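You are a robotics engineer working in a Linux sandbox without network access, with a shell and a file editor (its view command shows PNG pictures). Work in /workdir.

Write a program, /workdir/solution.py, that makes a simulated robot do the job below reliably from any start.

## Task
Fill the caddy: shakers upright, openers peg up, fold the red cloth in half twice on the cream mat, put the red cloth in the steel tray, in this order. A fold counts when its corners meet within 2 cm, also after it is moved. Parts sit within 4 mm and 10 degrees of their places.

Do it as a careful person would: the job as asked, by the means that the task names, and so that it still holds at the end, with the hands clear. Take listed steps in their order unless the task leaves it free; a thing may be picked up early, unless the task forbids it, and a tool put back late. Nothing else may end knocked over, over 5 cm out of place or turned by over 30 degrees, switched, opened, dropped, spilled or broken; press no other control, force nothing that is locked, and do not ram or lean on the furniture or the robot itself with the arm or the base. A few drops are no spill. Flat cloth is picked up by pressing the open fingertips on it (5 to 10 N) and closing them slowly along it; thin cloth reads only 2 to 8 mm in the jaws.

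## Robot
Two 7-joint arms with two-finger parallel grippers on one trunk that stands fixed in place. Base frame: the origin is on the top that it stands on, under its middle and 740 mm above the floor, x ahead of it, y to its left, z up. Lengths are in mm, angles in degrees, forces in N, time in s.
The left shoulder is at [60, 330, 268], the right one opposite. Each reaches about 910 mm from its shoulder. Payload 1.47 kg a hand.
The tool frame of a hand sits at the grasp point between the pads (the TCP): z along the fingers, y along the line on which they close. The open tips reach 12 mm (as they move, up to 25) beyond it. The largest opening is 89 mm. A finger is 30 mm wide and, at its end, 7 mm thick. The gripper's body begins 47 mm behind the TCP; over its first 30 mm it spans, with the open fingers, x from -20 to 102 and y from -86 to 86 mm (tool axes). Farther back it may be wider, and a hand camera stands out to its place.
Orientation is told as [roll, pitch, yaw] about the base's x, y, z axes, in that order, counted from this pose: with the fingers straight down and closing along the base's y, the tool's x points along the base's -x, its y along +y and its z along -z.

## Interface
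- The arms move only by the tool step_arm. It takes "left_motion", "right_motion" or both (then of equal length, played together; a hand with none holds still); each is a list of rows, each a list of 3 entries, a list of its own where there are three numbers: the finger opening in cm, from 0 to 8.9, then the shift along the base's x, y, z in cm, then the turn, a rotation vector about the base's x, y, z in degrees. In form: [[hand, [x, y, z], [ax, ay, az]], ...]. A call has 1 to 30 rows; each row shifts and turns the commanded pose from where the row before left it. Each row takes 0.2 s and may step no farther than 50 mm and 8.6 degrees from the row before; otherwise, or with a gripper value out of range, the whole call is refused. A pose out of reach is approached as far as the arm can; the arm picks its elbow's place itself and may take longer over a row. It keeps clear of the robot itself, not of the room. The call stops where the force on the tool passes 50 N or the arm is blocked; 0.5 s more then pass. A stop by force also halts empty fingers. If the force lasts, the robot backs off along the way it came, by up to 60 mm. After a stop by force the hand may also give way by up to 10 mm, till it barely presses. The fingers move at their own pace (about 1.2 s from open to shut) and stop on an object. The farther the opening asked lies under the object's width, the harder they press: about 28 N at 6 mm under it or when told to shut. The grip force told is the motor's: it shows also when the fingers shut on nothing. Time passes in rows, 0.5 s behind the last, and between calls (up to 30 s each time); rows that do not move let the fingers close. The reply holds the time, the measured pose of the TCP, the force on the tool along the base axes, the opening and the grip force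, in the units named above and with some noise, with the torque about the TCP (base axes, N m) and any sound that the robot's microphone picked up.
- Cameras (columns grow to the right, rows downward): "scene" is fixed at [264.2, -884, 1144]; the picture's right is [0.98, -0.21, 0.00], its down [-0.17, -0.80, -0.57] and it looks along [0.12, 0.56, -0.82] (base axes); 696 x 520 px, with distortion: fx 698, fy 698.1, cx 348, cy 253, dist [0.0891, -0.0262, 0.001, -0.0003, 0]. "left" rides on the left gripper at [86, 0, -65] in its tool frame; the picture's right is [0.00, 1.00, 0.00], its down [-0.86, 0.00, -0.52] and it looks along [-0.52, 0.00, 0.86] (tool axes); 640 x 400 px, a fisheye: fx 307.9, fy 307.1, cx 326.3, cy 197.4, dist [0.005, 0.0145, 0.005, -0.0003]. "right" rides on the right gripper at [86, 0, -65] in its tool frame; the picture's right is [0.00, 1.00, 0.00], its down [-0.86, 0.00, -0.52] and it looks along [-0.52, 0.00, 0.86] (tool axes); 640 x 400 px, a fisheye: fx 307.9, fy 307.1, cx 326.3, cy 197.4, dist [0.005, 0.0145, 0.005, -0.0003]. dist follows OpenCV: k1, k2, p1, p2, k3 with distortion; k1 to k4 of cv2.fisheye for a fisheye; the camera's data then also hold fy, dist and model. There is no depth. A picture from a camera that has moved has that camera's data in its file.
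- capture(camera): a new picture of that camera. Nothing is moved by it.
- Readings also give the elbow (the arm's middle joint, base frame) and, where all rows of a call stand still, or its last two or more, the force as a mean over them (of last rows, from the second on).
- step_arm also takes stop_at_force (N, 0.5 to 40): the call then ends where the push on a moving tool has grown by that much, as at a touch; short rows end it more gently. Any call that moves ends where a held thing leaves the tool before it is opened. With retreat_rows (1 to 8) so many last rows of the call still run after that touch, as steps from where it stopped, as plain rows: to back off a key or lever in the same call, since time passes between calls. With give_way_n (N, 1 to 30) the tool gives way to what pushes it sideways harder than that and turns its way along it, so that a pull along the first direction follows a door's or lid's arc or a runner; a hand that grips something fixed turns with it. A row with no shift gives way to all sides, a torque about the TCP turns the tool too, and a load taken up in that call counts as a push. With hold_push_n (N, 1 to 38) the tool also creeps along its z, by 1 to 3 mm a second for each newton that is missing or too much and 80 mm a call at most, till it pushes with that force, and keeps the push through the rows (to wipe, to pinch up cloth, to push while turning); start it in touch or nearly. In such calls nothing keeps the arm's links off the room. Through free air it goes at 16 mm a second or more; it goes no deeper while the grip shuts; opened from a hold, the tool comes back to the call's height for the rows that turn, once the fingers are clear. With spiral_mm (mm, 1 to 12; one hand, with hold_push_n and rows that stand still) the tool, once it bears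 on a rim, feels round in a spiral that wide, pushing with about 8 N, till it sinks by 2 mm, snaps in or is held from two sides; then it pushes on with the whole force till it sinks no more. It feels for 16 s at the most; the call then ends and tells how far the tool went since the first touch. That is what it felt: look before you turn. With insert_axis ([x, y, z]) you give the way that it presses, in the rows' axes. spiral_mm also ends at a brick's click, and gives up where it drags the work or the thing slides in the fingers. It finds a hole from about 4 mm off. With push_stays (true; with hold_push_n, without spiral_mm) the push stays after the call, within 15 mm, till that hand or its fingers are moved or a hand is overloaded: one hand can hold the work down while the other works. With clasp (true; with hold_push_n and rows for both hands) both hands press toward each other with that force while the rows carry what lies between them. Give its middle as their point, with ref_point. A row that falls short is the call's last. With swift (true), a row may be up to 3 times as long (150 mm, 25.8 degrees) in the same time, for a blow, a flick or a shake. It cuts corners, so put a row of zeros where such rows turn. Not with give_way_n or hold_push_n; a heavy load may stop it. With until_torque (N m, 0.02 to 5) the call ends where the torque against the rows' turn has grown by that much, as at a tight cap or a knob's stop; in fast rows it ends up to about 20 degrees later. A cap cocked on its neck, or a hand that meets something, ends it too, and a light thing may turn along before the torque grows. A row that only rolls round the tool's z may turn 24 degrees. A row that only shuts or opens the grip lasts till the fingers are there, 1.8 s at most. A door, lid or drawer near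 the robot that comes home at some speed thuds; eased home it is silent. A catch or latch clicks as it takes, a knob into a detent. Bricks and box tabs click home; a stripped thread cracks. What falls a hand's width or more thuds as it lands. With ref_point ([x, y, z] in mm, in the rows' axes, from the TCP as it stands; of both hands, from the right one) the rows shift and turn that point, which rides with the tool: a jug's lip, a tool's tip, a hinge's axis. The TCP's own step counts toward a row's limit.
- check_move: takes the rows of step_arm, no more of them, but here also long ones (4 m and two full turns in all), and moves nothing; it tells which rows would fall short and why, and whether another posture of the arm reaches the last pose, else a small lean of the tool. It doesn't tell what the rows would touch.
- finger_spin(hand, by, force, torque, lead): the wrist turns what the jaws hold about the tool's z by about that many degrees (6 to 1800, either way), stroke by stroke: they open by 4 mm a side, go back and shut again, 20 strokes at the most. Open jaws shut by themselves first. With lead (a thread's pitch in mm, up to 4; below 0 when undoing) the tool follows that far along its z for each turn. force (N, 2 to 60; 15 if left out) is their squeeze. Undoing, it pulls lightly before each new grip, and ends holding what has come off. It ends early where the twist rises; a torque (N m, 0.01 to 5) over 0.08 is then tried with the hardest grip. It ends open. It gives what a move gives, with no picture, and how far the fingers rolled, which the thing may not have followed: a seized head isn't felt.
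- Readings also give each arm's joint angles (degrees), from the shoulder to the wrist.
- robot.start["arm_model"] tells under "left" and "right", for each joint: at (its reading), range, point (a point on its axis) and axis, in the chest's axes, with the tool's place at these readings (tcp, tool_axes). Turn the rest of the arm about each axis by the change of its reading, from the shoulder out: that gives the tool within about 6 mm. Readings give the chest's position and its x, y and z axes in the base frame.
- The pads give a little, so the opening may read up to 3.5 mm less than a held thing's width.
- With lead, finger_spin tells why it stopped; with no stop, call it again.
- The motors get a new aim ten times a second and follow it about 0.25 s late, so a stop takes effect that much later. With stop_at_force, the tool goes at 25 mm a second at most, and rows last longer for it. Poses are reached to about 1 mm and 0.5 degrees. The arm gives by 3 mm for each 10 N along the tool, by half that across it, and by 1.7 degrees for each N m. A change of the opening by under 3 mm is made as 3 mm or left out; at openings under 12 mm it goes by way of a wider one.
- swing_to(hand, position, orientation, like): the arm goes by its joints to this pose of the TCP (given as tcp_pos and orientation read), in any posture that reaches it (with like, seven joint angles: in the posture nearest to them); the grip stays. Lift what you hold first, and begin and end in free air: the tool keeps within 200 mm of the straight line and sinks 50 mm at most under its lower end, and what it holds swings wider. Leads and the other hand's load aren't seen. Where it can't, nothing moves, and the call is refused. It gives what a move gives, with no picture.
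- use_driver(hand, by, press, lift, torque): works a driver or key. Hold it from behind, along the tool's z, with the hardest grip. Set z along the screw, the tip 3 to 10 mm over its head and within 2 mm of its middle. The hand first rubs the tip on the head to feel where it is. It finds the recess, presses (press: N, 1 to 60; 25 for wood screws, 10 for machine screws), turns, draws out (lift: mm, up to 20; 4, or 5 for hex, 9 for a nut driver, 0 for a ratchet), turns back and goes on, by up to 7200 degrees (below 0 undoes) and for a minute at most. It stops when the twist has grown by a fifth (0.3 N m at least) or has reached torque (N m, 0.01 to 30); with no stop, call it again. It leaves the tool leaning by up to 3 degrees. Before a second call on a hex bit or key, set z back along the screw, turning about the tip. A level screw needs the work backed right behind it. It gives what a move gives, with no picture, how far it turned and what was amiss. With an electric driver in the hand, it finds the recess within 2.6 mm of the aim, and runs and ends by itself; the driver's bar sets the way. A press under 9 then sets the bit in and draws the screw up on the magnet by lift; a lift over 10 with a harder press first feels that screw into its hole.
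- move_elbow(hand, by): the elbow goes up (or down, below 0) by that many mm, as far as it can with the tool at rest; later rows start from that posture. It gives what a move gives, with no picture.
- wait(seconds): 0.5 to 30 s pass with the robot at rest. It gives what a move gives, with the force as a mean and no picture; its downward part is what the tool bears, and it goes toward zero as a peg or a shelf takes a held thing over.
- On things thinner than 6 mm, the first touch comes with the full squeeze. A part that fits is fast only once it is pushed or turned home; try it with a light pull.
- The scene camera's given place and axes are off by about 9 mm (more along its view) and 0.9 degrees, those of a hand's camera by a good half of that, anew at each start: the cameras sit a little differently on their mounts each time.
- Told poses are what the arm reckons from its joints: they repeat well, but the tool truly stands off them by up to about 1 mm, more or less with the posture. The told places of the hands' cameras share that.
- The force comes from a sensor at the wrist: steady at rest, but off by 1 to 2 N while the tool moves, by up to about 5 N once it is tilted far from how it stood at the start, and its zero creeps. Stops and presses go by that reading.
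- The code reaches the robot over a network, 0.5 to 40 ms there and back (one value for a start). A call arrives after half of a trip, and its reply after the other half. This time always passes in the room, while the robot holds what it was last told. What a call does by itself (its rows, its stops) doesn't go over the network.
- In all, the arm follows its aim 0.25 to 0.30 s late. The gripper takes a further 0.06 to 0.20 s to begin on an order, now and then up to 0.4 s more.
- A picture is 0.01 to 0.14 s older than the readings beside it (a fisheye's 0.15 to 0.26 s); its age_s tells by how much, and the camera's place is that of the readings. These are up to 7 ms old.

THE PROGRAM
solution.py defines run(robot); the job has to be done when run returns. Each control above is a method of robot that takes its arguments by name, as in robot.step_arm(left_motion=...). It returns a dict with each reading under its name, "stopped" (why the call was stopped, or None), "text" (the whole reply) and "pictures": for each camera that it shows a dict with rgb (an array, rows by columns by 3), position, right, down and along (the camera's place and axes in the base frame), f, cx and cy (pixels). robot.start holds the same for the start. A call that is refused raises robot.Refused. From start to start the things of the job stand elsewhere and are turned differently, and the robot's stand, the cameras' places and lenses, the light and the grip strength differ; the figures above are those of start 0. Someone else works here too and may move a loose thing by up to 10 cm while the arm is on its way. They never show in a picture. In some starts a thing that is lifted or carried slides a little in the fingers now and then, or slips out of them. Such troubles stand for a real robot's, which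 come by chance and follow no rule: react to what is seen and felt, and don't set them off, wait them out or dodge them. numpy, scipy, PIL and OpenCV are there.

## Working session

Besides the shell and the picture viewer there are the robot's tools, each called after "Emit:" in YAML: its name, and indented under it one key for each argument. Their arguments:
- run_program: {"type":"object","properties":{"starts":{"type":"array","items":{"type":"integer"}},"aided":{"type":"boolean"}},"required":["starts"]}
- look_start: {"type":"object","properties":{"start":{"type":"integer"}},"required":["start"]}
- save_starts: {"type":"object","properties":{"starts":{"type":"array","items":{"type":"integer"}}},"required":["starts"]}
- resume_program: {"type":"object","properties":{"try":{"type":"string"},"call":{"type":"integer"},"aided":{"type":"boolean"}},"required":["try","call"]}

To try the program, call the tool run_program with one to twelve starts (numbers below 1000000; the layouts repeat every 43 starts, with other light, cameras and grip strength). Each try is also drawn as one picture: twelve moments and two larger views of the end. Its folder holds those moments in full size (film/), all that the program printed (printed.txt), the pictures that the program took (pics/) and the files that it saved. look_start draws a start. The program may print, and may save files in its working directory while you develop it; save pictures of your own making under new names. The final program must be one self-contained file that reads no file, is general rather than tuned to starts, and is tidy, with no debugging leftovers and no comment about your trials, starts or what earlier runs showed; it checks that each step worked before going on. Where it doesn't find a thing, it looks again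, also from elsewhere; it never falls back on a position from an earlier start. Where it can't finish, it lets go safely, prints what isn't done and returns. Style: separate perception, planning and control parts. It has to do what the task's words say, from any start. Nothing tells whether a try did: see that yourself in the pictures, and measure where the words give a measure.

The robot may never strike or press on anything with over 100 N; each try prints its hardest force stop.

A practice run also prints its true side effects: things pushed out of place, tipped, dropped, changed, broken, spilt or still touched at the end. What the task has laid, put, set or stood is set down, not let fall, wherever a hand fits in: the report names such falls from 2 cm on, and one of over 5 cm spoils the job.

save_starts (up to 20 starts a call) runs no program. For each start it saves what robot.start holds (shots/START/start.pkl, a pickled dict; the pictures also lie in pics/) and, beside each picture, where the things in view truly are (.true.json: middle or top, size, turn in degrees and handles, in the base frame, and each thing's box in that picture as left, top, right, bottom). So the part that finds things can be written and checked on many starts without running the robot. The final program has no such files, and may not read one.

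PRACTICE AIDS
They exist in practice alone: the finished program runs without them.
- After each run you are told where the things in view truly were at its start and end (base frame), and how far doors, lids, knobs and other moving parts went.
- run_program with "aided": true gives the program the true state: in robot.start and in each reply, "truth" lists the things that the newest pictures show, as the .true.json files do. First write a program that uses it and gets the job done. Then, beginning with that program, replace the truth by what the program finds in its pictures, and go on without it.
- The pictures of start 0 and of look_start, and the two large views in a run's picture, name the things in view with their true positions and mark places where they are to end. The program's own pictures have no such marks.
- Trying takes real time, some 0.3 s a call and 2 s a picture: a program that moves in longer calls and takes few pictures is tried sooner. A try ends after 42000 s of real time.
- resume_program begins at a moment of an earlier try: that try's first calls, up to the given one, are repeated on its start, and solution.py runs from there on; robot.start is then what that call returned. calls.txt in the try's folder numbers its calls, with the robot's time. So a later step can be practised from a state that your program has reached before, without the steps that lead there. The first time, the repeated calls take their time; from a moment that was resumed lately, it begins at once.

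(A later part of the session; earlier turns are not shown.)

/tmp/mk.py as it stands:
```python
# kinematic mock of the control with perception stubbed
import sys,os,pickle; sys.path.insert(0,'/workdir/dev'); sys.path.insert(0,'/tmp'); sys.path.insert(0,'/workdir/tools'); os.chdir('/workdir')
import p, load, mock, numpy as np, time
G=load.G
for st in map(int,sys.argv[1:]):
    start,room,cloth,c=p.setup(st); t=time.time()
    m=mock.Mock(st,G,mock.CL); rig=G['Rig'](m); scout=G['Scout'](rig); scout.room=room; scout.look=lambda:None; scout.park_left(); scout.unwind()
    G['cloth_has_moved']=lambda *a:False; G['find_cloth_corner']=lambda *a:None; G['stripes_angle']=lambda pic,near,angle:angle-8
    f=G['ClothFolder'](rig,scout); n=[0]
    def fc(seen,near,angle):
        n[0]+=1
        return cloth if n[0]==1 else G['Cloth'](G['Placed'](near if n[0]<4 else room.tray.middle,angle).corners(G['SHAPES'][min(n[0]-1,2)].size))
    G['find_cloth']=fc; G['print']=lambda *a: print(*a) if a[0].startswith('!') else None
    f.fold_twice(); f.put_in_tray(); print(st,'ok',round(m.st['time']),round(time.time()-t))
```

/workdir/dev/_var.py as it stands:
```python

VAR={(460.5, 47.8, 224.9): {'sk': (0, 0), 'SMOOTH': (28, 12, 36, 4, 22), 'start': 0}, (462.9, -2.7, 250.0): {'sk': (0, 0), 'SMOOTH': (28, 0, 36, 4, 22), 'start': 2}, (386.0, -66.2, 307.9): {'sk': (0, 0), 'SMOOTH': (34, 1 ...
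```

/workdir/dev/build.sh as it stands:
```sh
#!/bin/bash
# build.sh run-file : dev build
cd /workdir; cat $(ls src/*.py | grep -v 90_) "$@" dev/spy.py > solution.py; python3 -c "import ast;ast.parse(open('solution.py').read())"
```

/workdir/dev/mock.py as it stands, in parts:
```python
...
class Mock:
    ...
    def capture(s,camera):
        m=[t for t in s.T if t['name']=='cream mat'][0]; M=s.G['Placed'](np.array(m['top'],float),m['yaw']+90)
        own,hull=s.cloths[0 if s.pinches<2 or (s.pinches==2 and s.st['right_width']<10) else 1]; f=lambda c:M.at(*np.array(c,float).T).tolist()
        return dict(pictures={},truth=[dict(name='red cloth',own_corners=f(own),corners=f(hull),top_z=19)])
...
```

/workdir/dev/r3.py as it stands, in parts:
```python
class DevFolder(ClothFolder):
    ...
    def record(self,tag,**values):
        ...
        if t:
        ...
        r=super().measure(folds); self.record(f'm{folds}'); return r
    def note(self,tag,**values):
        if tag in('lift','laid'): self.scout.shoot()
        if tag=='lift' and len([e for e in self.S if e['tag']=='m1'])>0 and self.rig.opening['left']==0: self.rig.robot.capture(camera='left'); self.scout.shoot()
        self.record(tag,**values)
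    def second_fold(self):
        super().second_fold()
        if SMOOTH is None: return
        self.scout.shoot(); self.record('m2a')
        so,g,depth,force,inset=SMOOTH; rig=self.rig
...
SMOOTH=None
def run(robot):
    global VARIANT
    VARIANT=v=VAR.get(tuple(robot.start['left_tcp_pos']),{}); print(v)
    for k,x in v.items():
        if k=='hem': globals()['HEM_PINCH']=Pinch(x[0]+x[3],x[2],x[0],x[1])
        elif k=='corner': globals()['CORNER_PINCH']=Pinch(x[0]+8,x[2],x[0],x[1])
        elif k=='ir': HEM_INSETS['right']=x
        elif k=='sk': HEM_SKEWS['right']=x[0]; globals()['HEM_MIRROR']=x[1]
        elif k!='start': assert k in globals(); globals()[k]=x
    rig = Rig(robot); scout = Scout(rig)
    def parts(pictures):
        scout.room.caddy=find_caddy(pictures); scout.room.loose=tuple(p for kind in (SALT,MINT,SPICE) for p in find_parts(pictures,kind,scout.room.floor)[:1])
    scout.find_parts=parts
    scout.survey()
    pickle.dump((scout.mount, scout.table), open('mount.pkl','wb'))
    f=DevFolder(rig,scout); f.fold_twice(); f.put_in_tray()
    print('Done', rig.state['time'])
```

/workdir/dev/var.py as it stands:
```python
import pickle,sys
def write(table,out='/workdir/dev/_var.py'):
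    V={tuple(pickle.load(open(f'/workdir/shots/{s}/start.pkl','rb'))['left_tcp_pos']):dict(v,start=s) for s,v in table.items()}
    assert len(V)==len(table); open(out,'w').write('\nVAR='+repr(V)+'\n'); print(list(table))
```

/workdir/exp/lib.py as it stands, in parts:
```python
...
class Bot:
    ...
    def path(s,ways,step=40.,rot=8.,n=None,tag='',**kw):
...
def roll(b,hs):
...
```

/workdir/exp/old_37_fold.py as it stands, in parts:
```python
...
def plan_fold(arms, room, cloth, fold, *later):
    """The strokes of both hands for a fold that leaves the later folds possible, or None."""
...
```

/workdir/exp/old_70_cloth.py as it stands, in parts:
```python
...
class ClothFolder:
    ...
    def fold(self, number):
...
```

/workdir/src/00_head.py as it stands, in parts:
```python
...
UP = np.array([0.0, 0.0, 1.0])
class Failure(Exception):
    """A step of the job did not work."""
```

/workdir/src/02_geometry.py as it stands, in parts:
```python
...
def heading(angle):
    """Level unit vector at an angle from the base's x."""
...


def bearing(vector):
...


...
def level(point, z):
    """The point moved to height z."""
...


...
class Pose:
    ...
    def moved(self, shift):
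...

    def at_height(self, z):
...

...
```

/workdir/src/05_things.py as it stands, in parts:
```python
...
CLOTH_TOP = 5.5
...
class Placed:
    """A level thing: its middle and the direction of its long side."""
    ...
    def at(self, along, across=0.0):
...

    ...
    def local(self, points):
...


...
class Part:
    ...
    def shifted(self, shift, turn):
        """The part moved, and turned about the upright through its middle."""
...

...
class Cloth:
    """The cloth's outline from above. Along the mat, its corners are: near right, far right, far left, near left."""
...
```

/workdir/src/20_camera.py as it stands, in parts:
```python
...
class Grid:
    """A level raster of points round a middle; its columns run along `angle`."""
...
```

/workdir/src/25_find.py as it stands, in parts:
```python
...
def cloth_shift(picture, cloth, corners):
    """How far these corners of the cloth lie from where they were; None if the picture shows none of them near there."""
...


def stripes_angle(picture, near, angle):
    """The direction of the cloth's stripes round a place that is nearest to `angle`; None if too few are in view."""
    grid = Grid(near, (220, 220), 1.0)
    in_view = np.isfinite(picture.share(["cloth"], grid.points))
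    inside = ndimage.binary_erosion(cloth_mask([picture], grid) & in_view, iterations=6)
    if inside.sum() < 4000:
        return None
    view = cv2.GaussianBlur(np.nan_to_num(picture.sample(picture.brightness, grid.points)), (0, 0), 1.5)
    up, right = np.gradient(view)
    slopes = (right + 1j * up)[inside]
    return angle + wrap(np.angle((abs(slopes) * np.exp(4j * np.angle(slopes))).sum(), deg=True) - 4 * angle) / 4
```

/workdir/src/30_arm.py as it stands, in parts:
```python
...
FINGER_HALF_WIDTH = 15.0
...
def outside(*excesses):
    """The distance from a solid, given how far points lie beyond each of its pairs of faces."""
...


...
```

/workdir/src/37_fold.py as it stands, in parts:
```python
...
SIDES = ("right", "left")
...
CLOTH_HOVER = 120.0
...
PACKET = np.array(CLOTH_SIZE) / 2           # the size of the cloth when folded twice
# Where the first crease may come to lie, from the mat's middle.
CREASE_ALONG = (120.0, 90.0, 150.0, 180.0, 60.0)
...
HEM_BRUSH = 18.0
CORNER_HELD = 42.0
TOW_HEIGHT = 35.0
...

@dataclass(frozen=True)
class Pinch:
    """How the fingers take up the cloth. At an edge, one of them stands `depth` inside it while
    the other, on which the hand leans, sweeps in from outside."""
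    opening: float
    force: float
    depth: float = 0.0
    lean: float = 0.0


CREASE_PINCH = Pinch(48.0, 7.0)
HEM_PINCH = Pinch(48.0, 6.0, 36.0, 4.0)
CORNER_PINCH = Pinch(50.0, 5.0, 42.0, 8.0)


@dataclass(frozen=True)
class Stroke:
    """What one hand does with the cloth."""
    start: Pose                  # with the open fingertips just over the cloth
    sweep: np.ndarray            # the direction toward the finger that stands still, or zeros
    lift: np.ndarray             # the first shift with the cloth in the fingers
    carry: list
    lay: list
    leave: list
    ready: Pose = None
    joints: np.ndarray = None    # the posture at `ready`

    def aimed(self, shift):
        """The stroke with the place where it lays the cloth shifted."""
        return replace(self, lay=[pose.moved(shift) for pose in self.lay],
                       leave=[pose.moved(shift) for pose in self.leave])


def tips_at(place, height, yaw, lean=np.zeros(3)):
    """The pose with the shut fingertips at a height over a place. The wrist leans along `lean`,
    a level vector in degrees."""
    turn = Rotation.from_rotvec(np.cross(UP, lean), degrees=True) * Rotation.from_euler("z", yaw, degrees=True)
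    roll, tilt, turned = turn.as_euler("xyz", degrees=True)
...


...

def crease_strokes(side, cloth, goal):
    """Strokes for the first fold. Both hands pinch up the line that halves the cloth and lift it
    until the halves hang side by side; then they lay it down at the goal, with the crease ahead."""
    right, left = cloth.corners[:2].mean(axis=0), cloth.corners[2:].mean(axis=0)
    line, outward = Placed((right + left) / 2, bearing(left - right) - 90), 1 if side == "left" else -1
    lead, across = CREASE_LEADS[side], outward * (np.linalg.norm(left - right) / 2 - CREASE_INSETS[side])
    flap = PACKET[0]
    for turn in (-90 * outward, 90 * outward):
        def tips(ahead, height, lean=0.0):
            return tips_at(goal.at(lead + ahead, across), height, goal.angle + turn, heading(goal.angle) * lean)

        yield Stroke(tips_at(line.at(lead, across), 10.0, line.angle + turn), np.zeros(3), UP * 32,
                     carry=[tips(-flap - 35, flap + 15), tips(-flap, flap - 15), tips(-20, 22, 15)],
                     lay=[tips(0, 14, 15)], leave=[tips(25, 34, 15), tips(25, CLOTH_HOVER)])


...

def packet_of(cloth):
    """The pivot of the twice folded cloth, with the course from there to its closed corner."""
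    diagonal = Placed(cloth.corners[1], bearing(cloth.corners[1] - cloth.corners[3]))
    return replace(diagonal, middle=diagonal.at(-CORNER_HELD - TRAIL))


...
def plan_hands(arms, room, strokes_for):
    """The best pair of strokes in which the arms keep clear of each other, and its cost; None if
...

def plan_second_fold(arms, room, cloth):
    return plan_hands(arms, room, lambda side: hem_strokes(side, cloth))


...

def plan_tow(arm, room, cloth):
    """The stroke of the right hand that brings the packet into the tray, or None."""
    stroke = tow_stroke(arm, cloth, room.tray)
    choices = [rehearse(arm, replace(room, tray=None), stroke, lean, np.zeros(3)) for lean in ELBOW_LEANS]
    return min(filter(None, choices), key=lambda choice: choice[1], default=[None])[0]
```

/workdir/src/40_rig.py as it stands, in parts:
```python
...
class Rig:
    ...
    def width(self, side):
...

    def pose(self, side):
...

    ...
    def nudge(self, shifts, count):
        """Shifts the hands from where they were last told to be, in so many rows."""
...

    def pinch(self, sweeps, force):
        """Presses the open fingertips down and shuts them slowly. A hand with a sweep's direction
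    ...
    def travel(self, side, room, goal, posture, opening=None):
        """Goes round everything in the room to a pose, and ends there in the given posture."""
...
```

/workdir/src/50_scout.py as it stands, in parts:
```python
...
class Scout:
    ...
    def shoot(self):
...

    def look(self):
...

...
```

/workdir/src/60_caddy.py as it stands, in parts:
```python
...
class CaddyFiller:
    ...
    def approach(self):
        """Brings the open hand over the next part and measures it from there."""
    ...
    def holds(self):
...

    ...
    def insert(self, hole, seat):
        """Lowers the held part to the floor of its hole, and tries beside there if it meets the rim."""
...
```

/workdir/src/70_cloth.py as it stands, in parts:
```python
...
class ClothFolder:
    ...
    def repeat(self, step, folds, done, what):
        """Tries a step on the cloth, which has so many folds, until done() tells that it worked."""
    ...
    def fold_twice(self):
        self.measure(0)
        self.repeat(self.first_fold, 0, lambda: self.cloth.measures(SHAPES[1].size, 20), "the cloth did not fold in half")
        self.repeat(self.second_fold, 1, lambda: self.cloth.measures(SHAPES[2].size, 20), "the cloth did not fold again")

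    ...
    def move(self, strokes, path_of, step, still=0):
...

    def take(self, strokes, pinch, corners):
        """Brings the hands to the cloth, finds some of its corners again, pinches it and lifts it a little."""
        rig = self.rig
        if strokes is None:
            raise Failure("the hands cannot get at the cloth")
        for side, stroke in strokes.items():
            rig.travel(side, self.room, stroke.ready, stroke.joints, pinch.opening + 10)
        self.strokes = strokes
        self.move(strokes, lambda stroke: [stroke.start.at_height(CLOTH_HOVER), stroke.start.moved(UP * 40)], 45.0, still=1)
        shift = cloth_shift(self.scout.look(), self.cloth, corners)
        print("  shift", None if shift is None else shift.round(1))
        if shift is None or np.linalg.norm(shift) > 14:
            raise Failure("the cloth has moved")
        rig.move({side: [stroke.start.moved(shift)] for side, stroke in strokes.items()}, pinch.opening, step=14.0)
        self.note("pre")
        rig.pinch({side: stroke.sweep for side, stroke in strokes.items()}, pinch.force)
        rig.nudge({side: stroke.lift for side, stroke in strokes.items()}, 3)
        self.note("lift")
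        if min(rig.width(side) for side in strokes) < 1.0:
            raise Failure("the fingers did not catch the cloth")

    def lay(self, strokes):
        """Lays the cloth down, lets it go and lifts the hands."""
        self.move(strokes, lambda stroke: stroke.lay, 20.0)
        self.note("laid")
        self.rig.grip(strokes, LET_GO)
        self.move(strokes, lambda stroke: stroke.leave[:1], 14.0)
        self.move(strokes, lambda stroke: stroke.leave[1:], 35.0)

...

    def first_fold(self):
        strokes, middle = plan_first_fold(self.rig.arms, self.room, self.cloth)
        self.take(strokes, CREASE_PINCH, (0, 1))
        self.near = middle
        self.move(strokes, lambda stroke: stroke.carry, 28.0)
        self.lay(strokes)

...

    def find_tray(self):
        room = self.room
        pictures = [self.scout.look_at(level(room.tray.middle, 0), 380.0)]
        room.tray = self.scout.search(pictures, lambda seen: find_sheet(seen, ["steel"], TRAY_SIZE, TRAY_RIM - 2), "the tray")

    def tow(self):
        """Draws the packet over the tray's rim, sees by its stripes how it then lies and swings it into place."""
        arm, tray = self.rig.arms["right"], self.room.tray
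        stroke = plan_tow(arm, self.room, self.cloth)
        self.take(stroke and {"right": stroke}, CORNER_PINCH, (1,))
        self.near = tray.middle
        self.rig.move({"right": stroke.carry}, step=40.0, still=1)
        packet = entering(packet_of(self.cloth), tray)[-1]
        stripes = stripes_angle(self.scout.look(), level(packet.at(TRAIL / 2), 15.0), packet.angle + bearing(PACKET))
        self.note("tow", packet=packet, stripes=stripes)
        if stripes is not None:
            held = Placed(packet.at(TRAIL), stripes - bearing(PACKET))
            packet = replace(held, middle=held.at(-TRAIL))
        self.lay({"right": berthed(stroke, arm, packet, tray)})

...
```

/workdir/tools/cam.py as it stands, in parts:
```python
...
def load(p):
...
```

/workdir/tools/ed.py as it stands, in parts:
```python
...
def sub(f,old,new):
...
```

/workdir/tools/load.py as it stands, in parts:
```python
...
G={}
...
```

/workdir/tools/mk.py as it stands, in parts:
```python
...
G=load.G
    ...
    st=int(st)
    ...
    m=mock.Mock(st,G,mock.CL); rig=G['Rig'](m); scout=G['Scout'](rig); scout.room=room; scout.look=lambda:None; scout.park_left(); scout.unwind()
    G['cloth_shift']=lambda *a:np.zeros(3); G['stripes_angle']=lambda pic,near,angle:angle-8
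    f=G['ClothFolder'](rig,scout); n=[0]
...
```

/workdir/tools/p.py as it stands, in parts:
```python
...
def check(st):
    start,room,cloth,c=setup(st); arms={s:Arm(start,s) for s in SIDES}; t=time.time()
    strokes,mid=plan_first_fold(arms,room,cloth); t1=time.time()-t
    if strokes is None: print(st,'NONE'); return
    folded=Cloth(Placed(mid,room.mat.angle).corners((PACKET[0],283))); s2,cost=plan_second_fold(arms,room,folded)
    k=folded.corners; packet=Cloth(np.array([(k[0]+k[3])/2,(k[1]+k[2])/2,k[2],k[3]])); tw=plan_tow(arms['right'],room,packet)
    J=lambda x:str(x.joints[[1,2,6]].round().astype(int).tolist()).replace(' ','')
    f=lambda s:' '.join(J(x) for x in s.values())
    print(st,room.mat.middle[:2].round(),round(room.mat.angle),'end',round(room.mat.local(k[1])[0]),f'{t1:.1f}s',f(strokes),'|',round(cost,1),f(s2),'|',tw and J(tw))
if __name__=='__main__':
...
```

View /workdir/view/c.png

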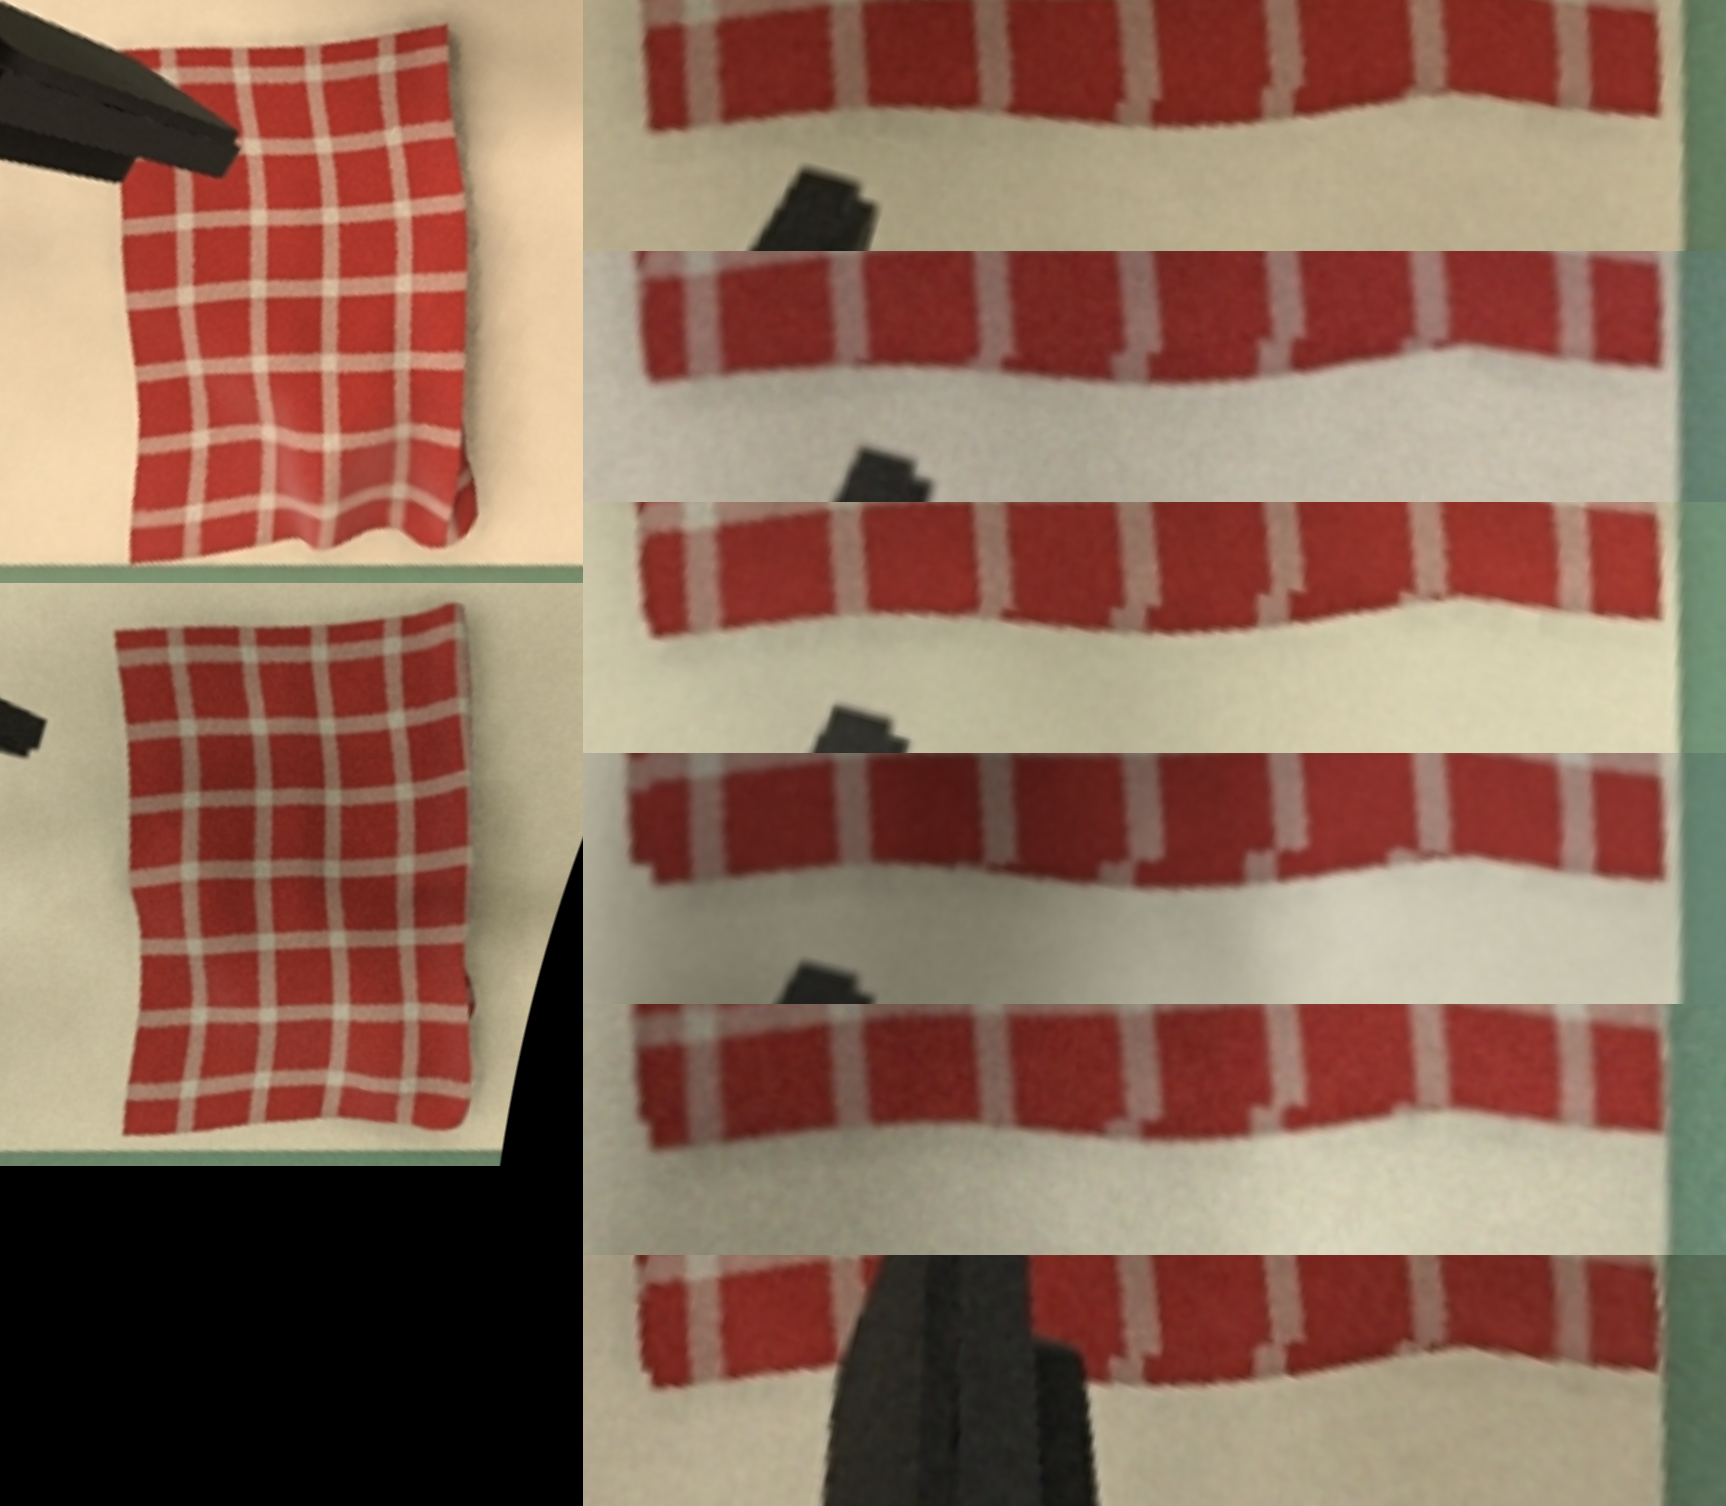

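```bash
cd /workdir; sed -n 1,112p src/20_camera.py; sed -n 1,30p src/25_find.py
```

```text
# ---------------------------------------------------------------- perception: pictures

# log(R/G) and log(B/G) of each surface less those of the table, and how widely each varies.
COLOURS = {
    "table": ((0.00, 0.00), (0.05, 0.05)),
    "cream": ((0.24, 0.03), (0.05, 0.04)),
    "steel": ((0.22, 0.13), (0.05, 0.04)),
    "wood": ((0.47, -0.16), (0.06, 0.07)),
    "orange": ((0.55, -0.48), (0.08, 0.12)),
    "spice": ((0.92, -0.18), (0.16, 0.08)),
    "mint": ((-0.32, -0.50), (0.12, 0.16)),
    "cloth": ((0.90, 0.06), (0.28, 0.05)),
}


def log_colours(rgb):
    """Per pixel: log(R/G), log(B/G) and log(G)."""
    red, green, blue = cv2.split(np.log(cv2.GaussianBlur(rgb.astype(np.float32), (0, 0), 0.9) + 6))
    return np.dstack([red - green, blue - green, green])


def table_colour(shots):
    """The table's colour in this light: the median of the greenish pixels."""
    pixels = np.concatenate([log_colours(shot["rgb"]).reshape(-1, 3) for shot in shots])
    greenish = (pixels[:, 0] < -0.1) & (pixels[:, 1] < 0.05) & (pixels[:, 2] > 3.5)
    if greenish.mean() < 0.02:
        raise Failure("the table is not in view")
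    return np.median(pixels[greenish], axis=0)


class Picture:
    """A fisheye picture with its camera. `mount` corrects the told place of the camera:
    a shift in mm and a turn in degrees, both in the camera's axes."""

    def __init__(self, shot, mount, table):
        self.shot = shot
        self.table = table
        told = np.array([shot["right"], shot["down"], shot["along"]], float).T
        self.position = np.array(shot["position"], float) + told @ mount[:3]
        self.axes = told @ Rotation.from_rotvec(mount[3:], degrees=True).as_matrix()
        self.focus = np.array([shot["f"], shot["fy"]])
        self.middle = np.array([shot["cx"], shot["cy"]])

    @cached_property
    def brightness(self):
        grey = self.shot["rgb"].astype(np.float32).mean(axis=2)
        return np.log(cv2.GaussianBlur(grey, (0, 0), 0.7) + 6)

    @cached_property
    def shares(self):
        """For each surface, how surely each pixel shows it; NaN on the black fingers."""
        seen = log_colours(self.shot["rgb"]) - self.table
        odds = {name: (1 + (((seen[..., :2] - mean) / spread) ** 2).sum(axis=2) / 4) ** -4
                for name, (mean, spread) in COLOURS.items()}
        total = sum(odds.values()) + 0.002
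        black = (seen[..., 2] < -0.9) & (np.hypot(seen[..., 0] - 0.22, seen[..., 1] - 0.13) < 0.25)
        total[ndimage.binary_dilation(ndimage.binary_opening(black, iterations=4), iterations=3)] = np.nan
        return {name: value / total for name, value in odds.items()}

    def _distorted(self, angle):
        return angle * np.polyval([*self.shot["dist"][::-1], 1.0], angle ** 2)

    def project(self, points):
        seen = (points - self.position) @ self.axes
        aside = np.hypot(seen[..., 0], seen[..., 1]) + 1e-9
        scale = self._distorted(np.minimum(np.arctan2(aside, seen[..., 2]), 1.6)) / aside
        return seen[..., :2] * scale[..., None] * self.focus + self.middle

    def on_plane(self, pixels, z):
        """Where the rays through the pixels meet the level plane at height z."""
        flat = (pixels - self.middle) / self.focus
        radius = np.linalg.norm(flat, axis=-1, keepdims=True) + 1e-9
        angles = np.linspace(0.0, 1.6, 800)
        angle = np.interp(radius, self._distorted(angles), angles)
        rays = np.concatenate([flat / radius * np.sin(angle), np.cos(angle)], -1) @ self.axes.T
        return self.position + rays * (z - self.position[2]) / np.minimum(rays[..., 2:], -1e-3)

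    def sample(self, layer, points):
        """The values of a per-pixel layer where the points appear; NaN outside the picture."""
        pixels = self.project(points)
        return ndimage.map_coordinates(layer, [pixels[..., 1], pixels[..., 0]], order=1, cval=np.nan)

    def share(self, colours, points):
        return self.sample(sum(self.shares[colour] for colour in set(colours)), points)


def mean_share(pictures, colours, points):
    """How surely the points have one of the colours, over the pictures that show them."""
    shares = np.array([picture.share(colours, points) for picture in pictures])
    return (np.nansum(shares, axis=0) / np.maximum(np.isfinite(shares).sum(axis=0), 1)).astype(np.float32)


class Grid:
    """A level raster of points round a middle; its columns run along `angle`."""

    def __init__(self, middle, size, pitch, angle=0.0):
        self.steps = np.array([heading(angle), heading(angle + 90)]) * pitch
        self.shape = np.round(np.array(size) / pitch).astype(int) | 1
        self.origin = middle - (self.shape - 1) / 2 @ self.steps
        self.pitch = pitch
        self.points = self.place(np.stack(np.meshgrid(*map(np.arange, self.shape)), -1))

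    def place(self, cells):
        """The points at (column, row) cells."""
        return self.origin + np.asarray(cells) @ self.steps


def peak(scores):
    """The (column, row) of the highest score, to a fraction of a cell, and that score."""
    row, column = np.unravel_index(np.argmax(scores), scores.shape)


# ---------------------------------------------------------------- perception: things

WORK_MIDDLE = np.array([400.0, -150.0, 0.0])
WORK_SIZE = (1100.0, 1150.0)
PARTS_MIDDLE = np.array([410.0, -280.0, 0.0])
PARTS_SIZE = (760.0, 760.0)


def find_box(pictures, colours, size, z, margin):
    """The best place for a box of these colours and height z, and how well it fits (up to 1)."""
    grid = Grid(level(WORK_MIDDLE, z), WORK_SIZE, min(size[1] / 22, 5.0))
    view = np.minimum(*(mean_share(pictures, colours, grid.points - UP * drop) for drop in (0, z)))
    found = []
    for angle in range(-90, 90, 3):
        along, across = kernel_axes(np.hypot(*size) / 2 + margin, grid.pitch, angle)
        inside = (abs(along) <= size[0] / 2) & (abs(across) <= size[1] / 2)
        cell, score = peak(correlate(view, contrast_kernel(inside, margin, grid.pitch)))
        found.append((score, Placed(grid.place(cell), angle)))
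    score, box = max(found, key=lambda item: item[0])
    return box, score


def box_outline(size, spacing=5.0):
    """Points round a rectangle and the outward normals there, in the rectangle's own axes."""
    points, normals = [], []
    for normal in np.array([[1, 0], [-1, 0], [0, 1], [0, -1]]):
        side = abs(normal[::-1]) @ size / 2 - 4
        for offset in np.linspace(-side, side, int(2 * side / spacing)):
```

```bash
cd /workdir; cp src/37_fold.py exp/old4_fold.py; cp src/70_cloth.py exp/old4_cloth.py; cp dev/r3.py exp/old4_r3.py; python3 - <<'EOF'
import sys; sys.path.insert(0,'tools')
from ed import sub
f='src/37_fold.py'
s=open(f).read()
a=s.index('# Where the first crease may come'); b=s.index('CORNER_HELD =')
s=s[:a]+'''RIDGE = 20.0             # height of the ridge that the fingers draw up
'''+s[b:]
a=s.index('@dataclass(frozen=True)\nclass Pinch'); b=s.index('@dataclass(frozen=True)\nclass Stroke')
s=s[:a]+'''@dataclass(frozen=True)
class Pinch:
    """How the fingers take up the cloth. At an edge, one of them stands `depth` inside it while
    the other, on which the hand leans, sweeps in from outside."""
    opening: float
    force: float
    depth: float = 0.0
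    lean: float = 0.0


CORNER_PINCH = Pinch(50.0, 5.0, 42.0, 8.0)


@dataclass(frozen=True)
class Hold:
    """Where a hand pinches the line that halves the cloth."""
    inset: float             # of the fingers' outer edge, from the line's end
    lead: float              # ahead of the line
    tilt: float = 0.0        # outward, so that the fingers bear on their outer corners
    sweep: float = 0.0


@dataclass(frozen=True)
class Fold:
    quarters: int            # the crease is laid ahead: toward the mat's far end, turned right by so many quarters
    flap: float              # the length of each half
    holds: dict
    pinch: Pinch
    places: tuple            # where the fingers may lay the crease, ahead of the mat's middle


FIRST = Fold(0, PACKET[0], {"right": Hold(0.0, -1.5), "left": Hold(13.0, 5.0)}, Pinch(48.0, 7.0), (120, 90, 150, 180))
# The second crease begins on the open side. There only the lower layer, which sticks out a little, may be pinched.
SECOND = Fold(1, PACKET[1], {"right": Hold(3.0, 1.5, 20.0), "left": Hold(3.0, 0.0)}, Pinch(44.0, 7.0), (60, 30, 90, 0))


'''+s[b:]
sub_=lambda old,new:(s.count(old)==1 or 1/0) and s.replace(old,new)
s=sub_('''
    def aimed(self, shift):
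        """The stroke with the place where it lays the cloth shifted."""
        return replace(self, lay=[pose.moved(shift) for pose in self.lay],
                       leave=[pose.moved(shift) for pose in self.leave])
''','')
a=s.index('def crease_strokes'); b=s.index('def packet_of')
s=s[:a]+'''def halving_line(cloth, fold):
    """The middle of the line on which the cloth is folded, with the direction ahead; and half its length."""
    corners = np.roll(cloth.corners, fold.quarters, axis=0)
    right, left = corners[:2].mean(axis=0), corners[2:].mean(axis=0)
    return Placed((right + left) / 2, bearing(left - right) - 90), np.linalg.norm(left - right) / 2


def crease_goal(mat, cloth, fold, place):
    """Where the fingers lay the crease. The first one comes to the mat's middle line."""
    axes = replace(mat, angle=mat.angle - 90 * fold.quarters)
    return replace(axes, middle=axes.at(place, axes.local(cloth.middle)[1] if fold.quarters else 0.0))


def folded(cloth, fold, goal):
    """The cloth as it lies after a fold."""
    middle = replace(goal, middle=goal.at(RIDGE - fold.flap / 2))
    return Cloth(np.roll(middle.corners((fold.flap, 2 * halving_line(cloth, fold)[1])), -fold.quarters, axis=0))


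def crease_strokes(side, cloth, fold, goal):
    """Strokes for a fold. Both hands pinch up the line that halves the cloth and lift it until the
    halves hang side by side. Then they lay it down at the goal, so flatly that the hems trail."""
    (line, half), hold, outward = halving_line(cloth, fold), fold.holds[side], 1 if side == "left" else -1
    across = outward * (half - hold.inset - FINGER_HALF_WIDTH * np.cos(np.radians(hold.tilt)))
    low, hang = FINGER_HALF_WIDTH * np.sin(np.radians(hold.tilt)), fold.flap - RIDGE
    for turn in np.array([90, -90]) * outward * (1 if hold.tilt else -1):
        def tips(axes, ahead, height, lean=0.0):
            lean = heading(axes.angle) * lean + heading(axes.angle + 90) * outward * hold.tilt
            return tips_at(axes.at(hold.lead + ahead, across), height + low, axes.angle + turn, lean)

        touch = tips(line, 0, CLOTH_TOP)
        yield Stroke(touch.moved(-touch.axes[:, 2] * 4), heading(line.angle) * hold.sweep, UP * 32,
                     carry=[tips(goal, -hang - 50, hang + 40)],
                     lay=[tips(goal, 20 - hang, hang - 5), tips(goal, -0.55 * hang, 0.84 * hang),
                          tips(goal, -RIDGE, 22 + 2 * fold.quarters, 15), tips(goal, 0, 14 + 2 * fold.quarters, 15)],
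                     leave=[tips(goal, 25, 34, 15), tips(goal, 25, CLOTH_HOVER)])


'''+s[b:]
a=s.index('def plan_second_fold'); b=s.index('def plan_tow')
s=s[:a]+'''def plan_fold(arms, room, cloth, fold, later=()):
    """The strokes of a fold that leaves room for the later ones, or None; the cloth after it; and the cost."""
    best = None, cloth, np.inf
    for place in fold.places:
        goal = crease_goal(room.mat, cloth, fold, place)
        strokes, cost = plan_hands(arms, room, lambda side: crease_strokes(side, cloth, fold, goal))
        if later and cost < best[2]:
            cost += plan_fold(arms, room, folded(cloth, fold, goal), later[0], later[1:])[2]
        if cost < best[2]:
            best = strokes, folded(cloth, fold, goal), cost
        if best[2] < 2.2 * (1 + len(later)):
            break
    return best


'''+s[b:]
open(f,'w').write(s)
f='src/25_find.py'
sub(f,'''def stripes_angle(''','''def cloth_reach(picture, place, direction):
    """How far the cloth's edge lies beyond a place near it; None if the picture does not show it."""
    grid = Grid(place, (36, 44), 0.5, direction)
    share = picture.share(["cloth"], grid.points)
    plain = np.isfinite(share).all(axis=1) & (share[:, :12] > 0.5).all(axis=1) & (share[:, -1] < 0.5)
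    return np.percentile((share[plain] > 0.5).sum(axis=1), 60) * grid.pitch - 18 if plain.sum() > 15 else None


def stripes_angle(''')
f='src/70_cloth.py'
s=open(f).read()
a=s.index('    def take(self'); b=s.index('    def lay(self')
s=s[:a]+'''    def approach(self, strokes, pinch, corners):
        """Brings the hands over the cloth and finds some of its corners again: the picture, and their shift."""
        if strokes is None:
            raise Failure("the hands cannot get at the cloth")
        for side, stroke in strokes.items():
            self.rig.travel(side, self.room, stroke.ready, stroke.joints, pinch.opening + 10)
        self.strokes = strokes
        self.move(strokes, lambda stroke: [stroke.start.at_height(CLOTH_HOVER), stroke.start.moved(UP * 40)], 45.0, still=1)
        picture = self.scout.look()
        shift = cloth_shift(picture, self.cloth, corners)
        print("  shift", None if shift is None else shift.round(1))
        if shift is None or np.linalg.norm(shift) > 14:
            raise Failure("the cloth has moved")
        return picture, shift

    def take(self, strokes, pinch, shifts):
        """Pinches the cloth and lifts it a little."""
        rig = self.rig
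        rig.move({side: [stroke.start.moved(shifts[side])] for side, stroke in strokes.items()}, pinch.opening, step=14.0)
        self.note("pre")
        rig.pinch({side: stroke.sweep for side, stroke in strokes.items()}, pinch.force)
        rig.nudge({side: stroke.lift for side, stroke in strokes.items()}, 3)
        self.note("lift")
        if min(rig.width(side) for side in strokes) < 1.0:
            raise Failure("the fingers did not catch the cloth")

'''+s[b:]
a=s.index('    def first_fold'); b=s.index('    def find_tray')
s=s[:a]+'''    def fold(self, fold, *later):
        strokes, cloth, _ = plan_fold(self.rig.arms, self.room, self.cloth, fold, later)
        picture, shift = self.approach(strokes, fold.pinch, (-fold.quarters % 4, 1 - fold.quarters))
        shifts = dict.fromkeys(SIDES, shift)
        if fold.holds["right"].tilt:
            line, half = halving_line(self.cloth, fold)
            reach = cloth_reach(picture, level(line.at(0, -half) + shift, CLOTH_TOP), line.angle - 90)
            print("  reach", reach)
            if reach is None:
                raise Failure("the cloth's edge is not in view")
            shifts["right"] = shift + heading(line.angle - 90) * reach
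        self.take(strokes, fold.pinch, shifts)
        self.near = cloth.middle
        self.move(strokes, lambda stroke: stroke.carry, 28.0, still=2)
        self.note("top")
        self.lay(strokes)

'''+s[b:]
s=s.replace('self.repeat(self.first_fold, 0,','self.repeat(lambda: self.fold(FIRST, SECOND), 0,').replace('self.repeat(self.second_fold, 1,','self.repeat(lambda: self.fold(SECOND), 1,')
s=s.replace('''        self.take(stroke and {"right": stroke}, CORNER_PINCH, (1,))
''','''        _, shift = self.approach(stroke and {"right": stroke}, CORNER_PINCH, (1,))
        self.take({"right": stroke}, CORNER_PINCH, {"right": shift})
''')
open(f,'w').write(s)
f='tools/p.py'
s=open(f).read(); a=s.index('    strokes,mid=plan_first_fold'); b=s.index('    J=lambda')
s=s[:a]+'''    G=load.G; strokes,half,c1=plan_fold(arms,room,cloth,G['FIRST'],(G['SECOND'],)); t1=time.time()-t
    if strokes is None: print(st,'NONE'); return
    s2,packet,cost=plan_fold(arms,room,half,G['SECOND']); tw=plan_tow(arms['right'],room,packet); k=packet.corners
'''+s[b:].replace("round(room.mat.local(k[1])[0])","room.mat.local(k[1]).round(),round(c1-cost,1)")
open(f,'w').write(s)
EOF
(python3 tools/p.py 0 22 5 4  > /tmp/a.txt &  python3 tools/p.py 2 14 9 13 > /tmp/b.txt; wait); cat /tmp/a.txt /tmp/b.txt
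```

```text
0 [429.  30.] 0 end [140. -80.] 0.0 4.6s [-12,-5,94] [-12,-5,93] | 1.9 [-2,2,42] [17,-2,26] | [22,-3,-24]
22 [429. -70.] 0 end [140. -50.] 0.0 3.9s [-16,-5,93] [-6,-3,94] | 1.0 [-46,-69,62] [27,-1,34] | [17,-2,-30]
5 [379. -20.] 0 end [140. -80.] 0.0 4.4s [-22,-7,94] [-15,-5,94] | 2.0 [-50,-67,66] [14,-2,33] | [10,-2,-26]
4 [353. -29.] 45 end [140. -80.] 1.0 4.4s [0,-4,67] [-34,1,8] | 0.5 [37,81,-150] [-8,-1,79] | [18,-1,-61]
2 [429. -20.] 0 end [140. -20.] 0.0 10.5s [-10,-5,93] [-5,-3,93] | 2.7 [-8,-2,38] [24,28,39] | [23,-3,-23]
14 [379.  30.] 0 end [140. -80.] 0.0 11.4s [-18,-6,94] [-21,-7,94] | 2.9 [-9,-3,48] [9,-2,28] | [15,-2,-21]
9 [282. -29.] 45 end [140. -80.] 1.0 4.2s [-16,-5,73] [-42,2,20] | 0.6 [-46,-55,32] [-20,0,86] | [8,-1,-55]
13 [282.  42.] 45 end [140. -80.] 2.3 4.1s [-3,-4,78] [-62,1,10] | 1.0 [-44,-68,42] [-29,-1,77] | [18,-2,-50]
```

```bash
cd /workdir; python3 - <<'EOF'
import sys; sys.path.insert(0,'tools'); sys.path.insert(0,'dev')
f='dev/r3.py'; s=open(f).read()
a=s.index("    def note(self"); b=s.index("def run(robot)")
s=s[:a]+'''    def note(self,tag,**values):
        second=any(e['tag']=='m1' for e in self.S)
        if tag=='top' and SCENE: self.rig.robot.capture(camera='scene')
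        if tag=='lift' and second and self.rig.opening['left']==0 and SCENE: self.rig.robot.capture(camera='left')
        if tag in('lift','laid','top') and (second or tag=='top'): self.scout.shoot()
        self.record(tag,**values)
SCENE=True
'''+s[b:]
a=s.index("        if k=='hem'"); b=s.index("        elif k!='start'")
s=s[:a]+'''        if k=='h': SECOND.holds['right']=Hold(*x)
        elif k=='l': SECOND.holds['left']=Hold(*x)
        elif k=='p': globals()['SECOND']=replace(SECOND,pinch=Pinch(*x))
        elif k=='corner': globals()['CORNER_PINCH']=Pinch(x[0]+8,x[2],x[0],x[1])
'''+s[b:]
open(f,'w').write(s)
import var
sw=lambda i,t:dict(h=(i,1.5,t,1),l=(3,0,0,1))
var.write({0:dict(h=(3,1.5,20)),2:dict(h=(2,1.5,12)),5:dict(h=(3,1.5,30)),14:dict(h=(1,1.5,20),l=(0,0)),22:dict(h=(5,1.5,20),l=(8,0)),1:sw(3,20),3:sw(3,30),
4:sw(2,12),9:dict(p=(38,5)),13:dict(p=(52,9)),12:dict(h=(3,0,20),l=(0,0)),23:dict(h=(5,1.5,28),p=(44,5))})
f='tools/mk.py'; s=open(f).read()
s=s.replace("G['cloth_shift']=","G['cloth_reach']=lambda *a:1.0; G['cloth_shift']=")
open(f,'w').write(s)
EOF
dev/build.sh dev/r3.py dev/_var.py; python3 tools/mk.py 0 9 "SECOND.holds['right']=Hold(3,1.5,30,1)" 5 13
```

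```text
[0, 2, 5, 14, 22, 1, 3, 4, 9, 13, 12, 23]
0 ok 96 9
9 ok 105 9
5 ok 102 14
13 ok 100 13
```

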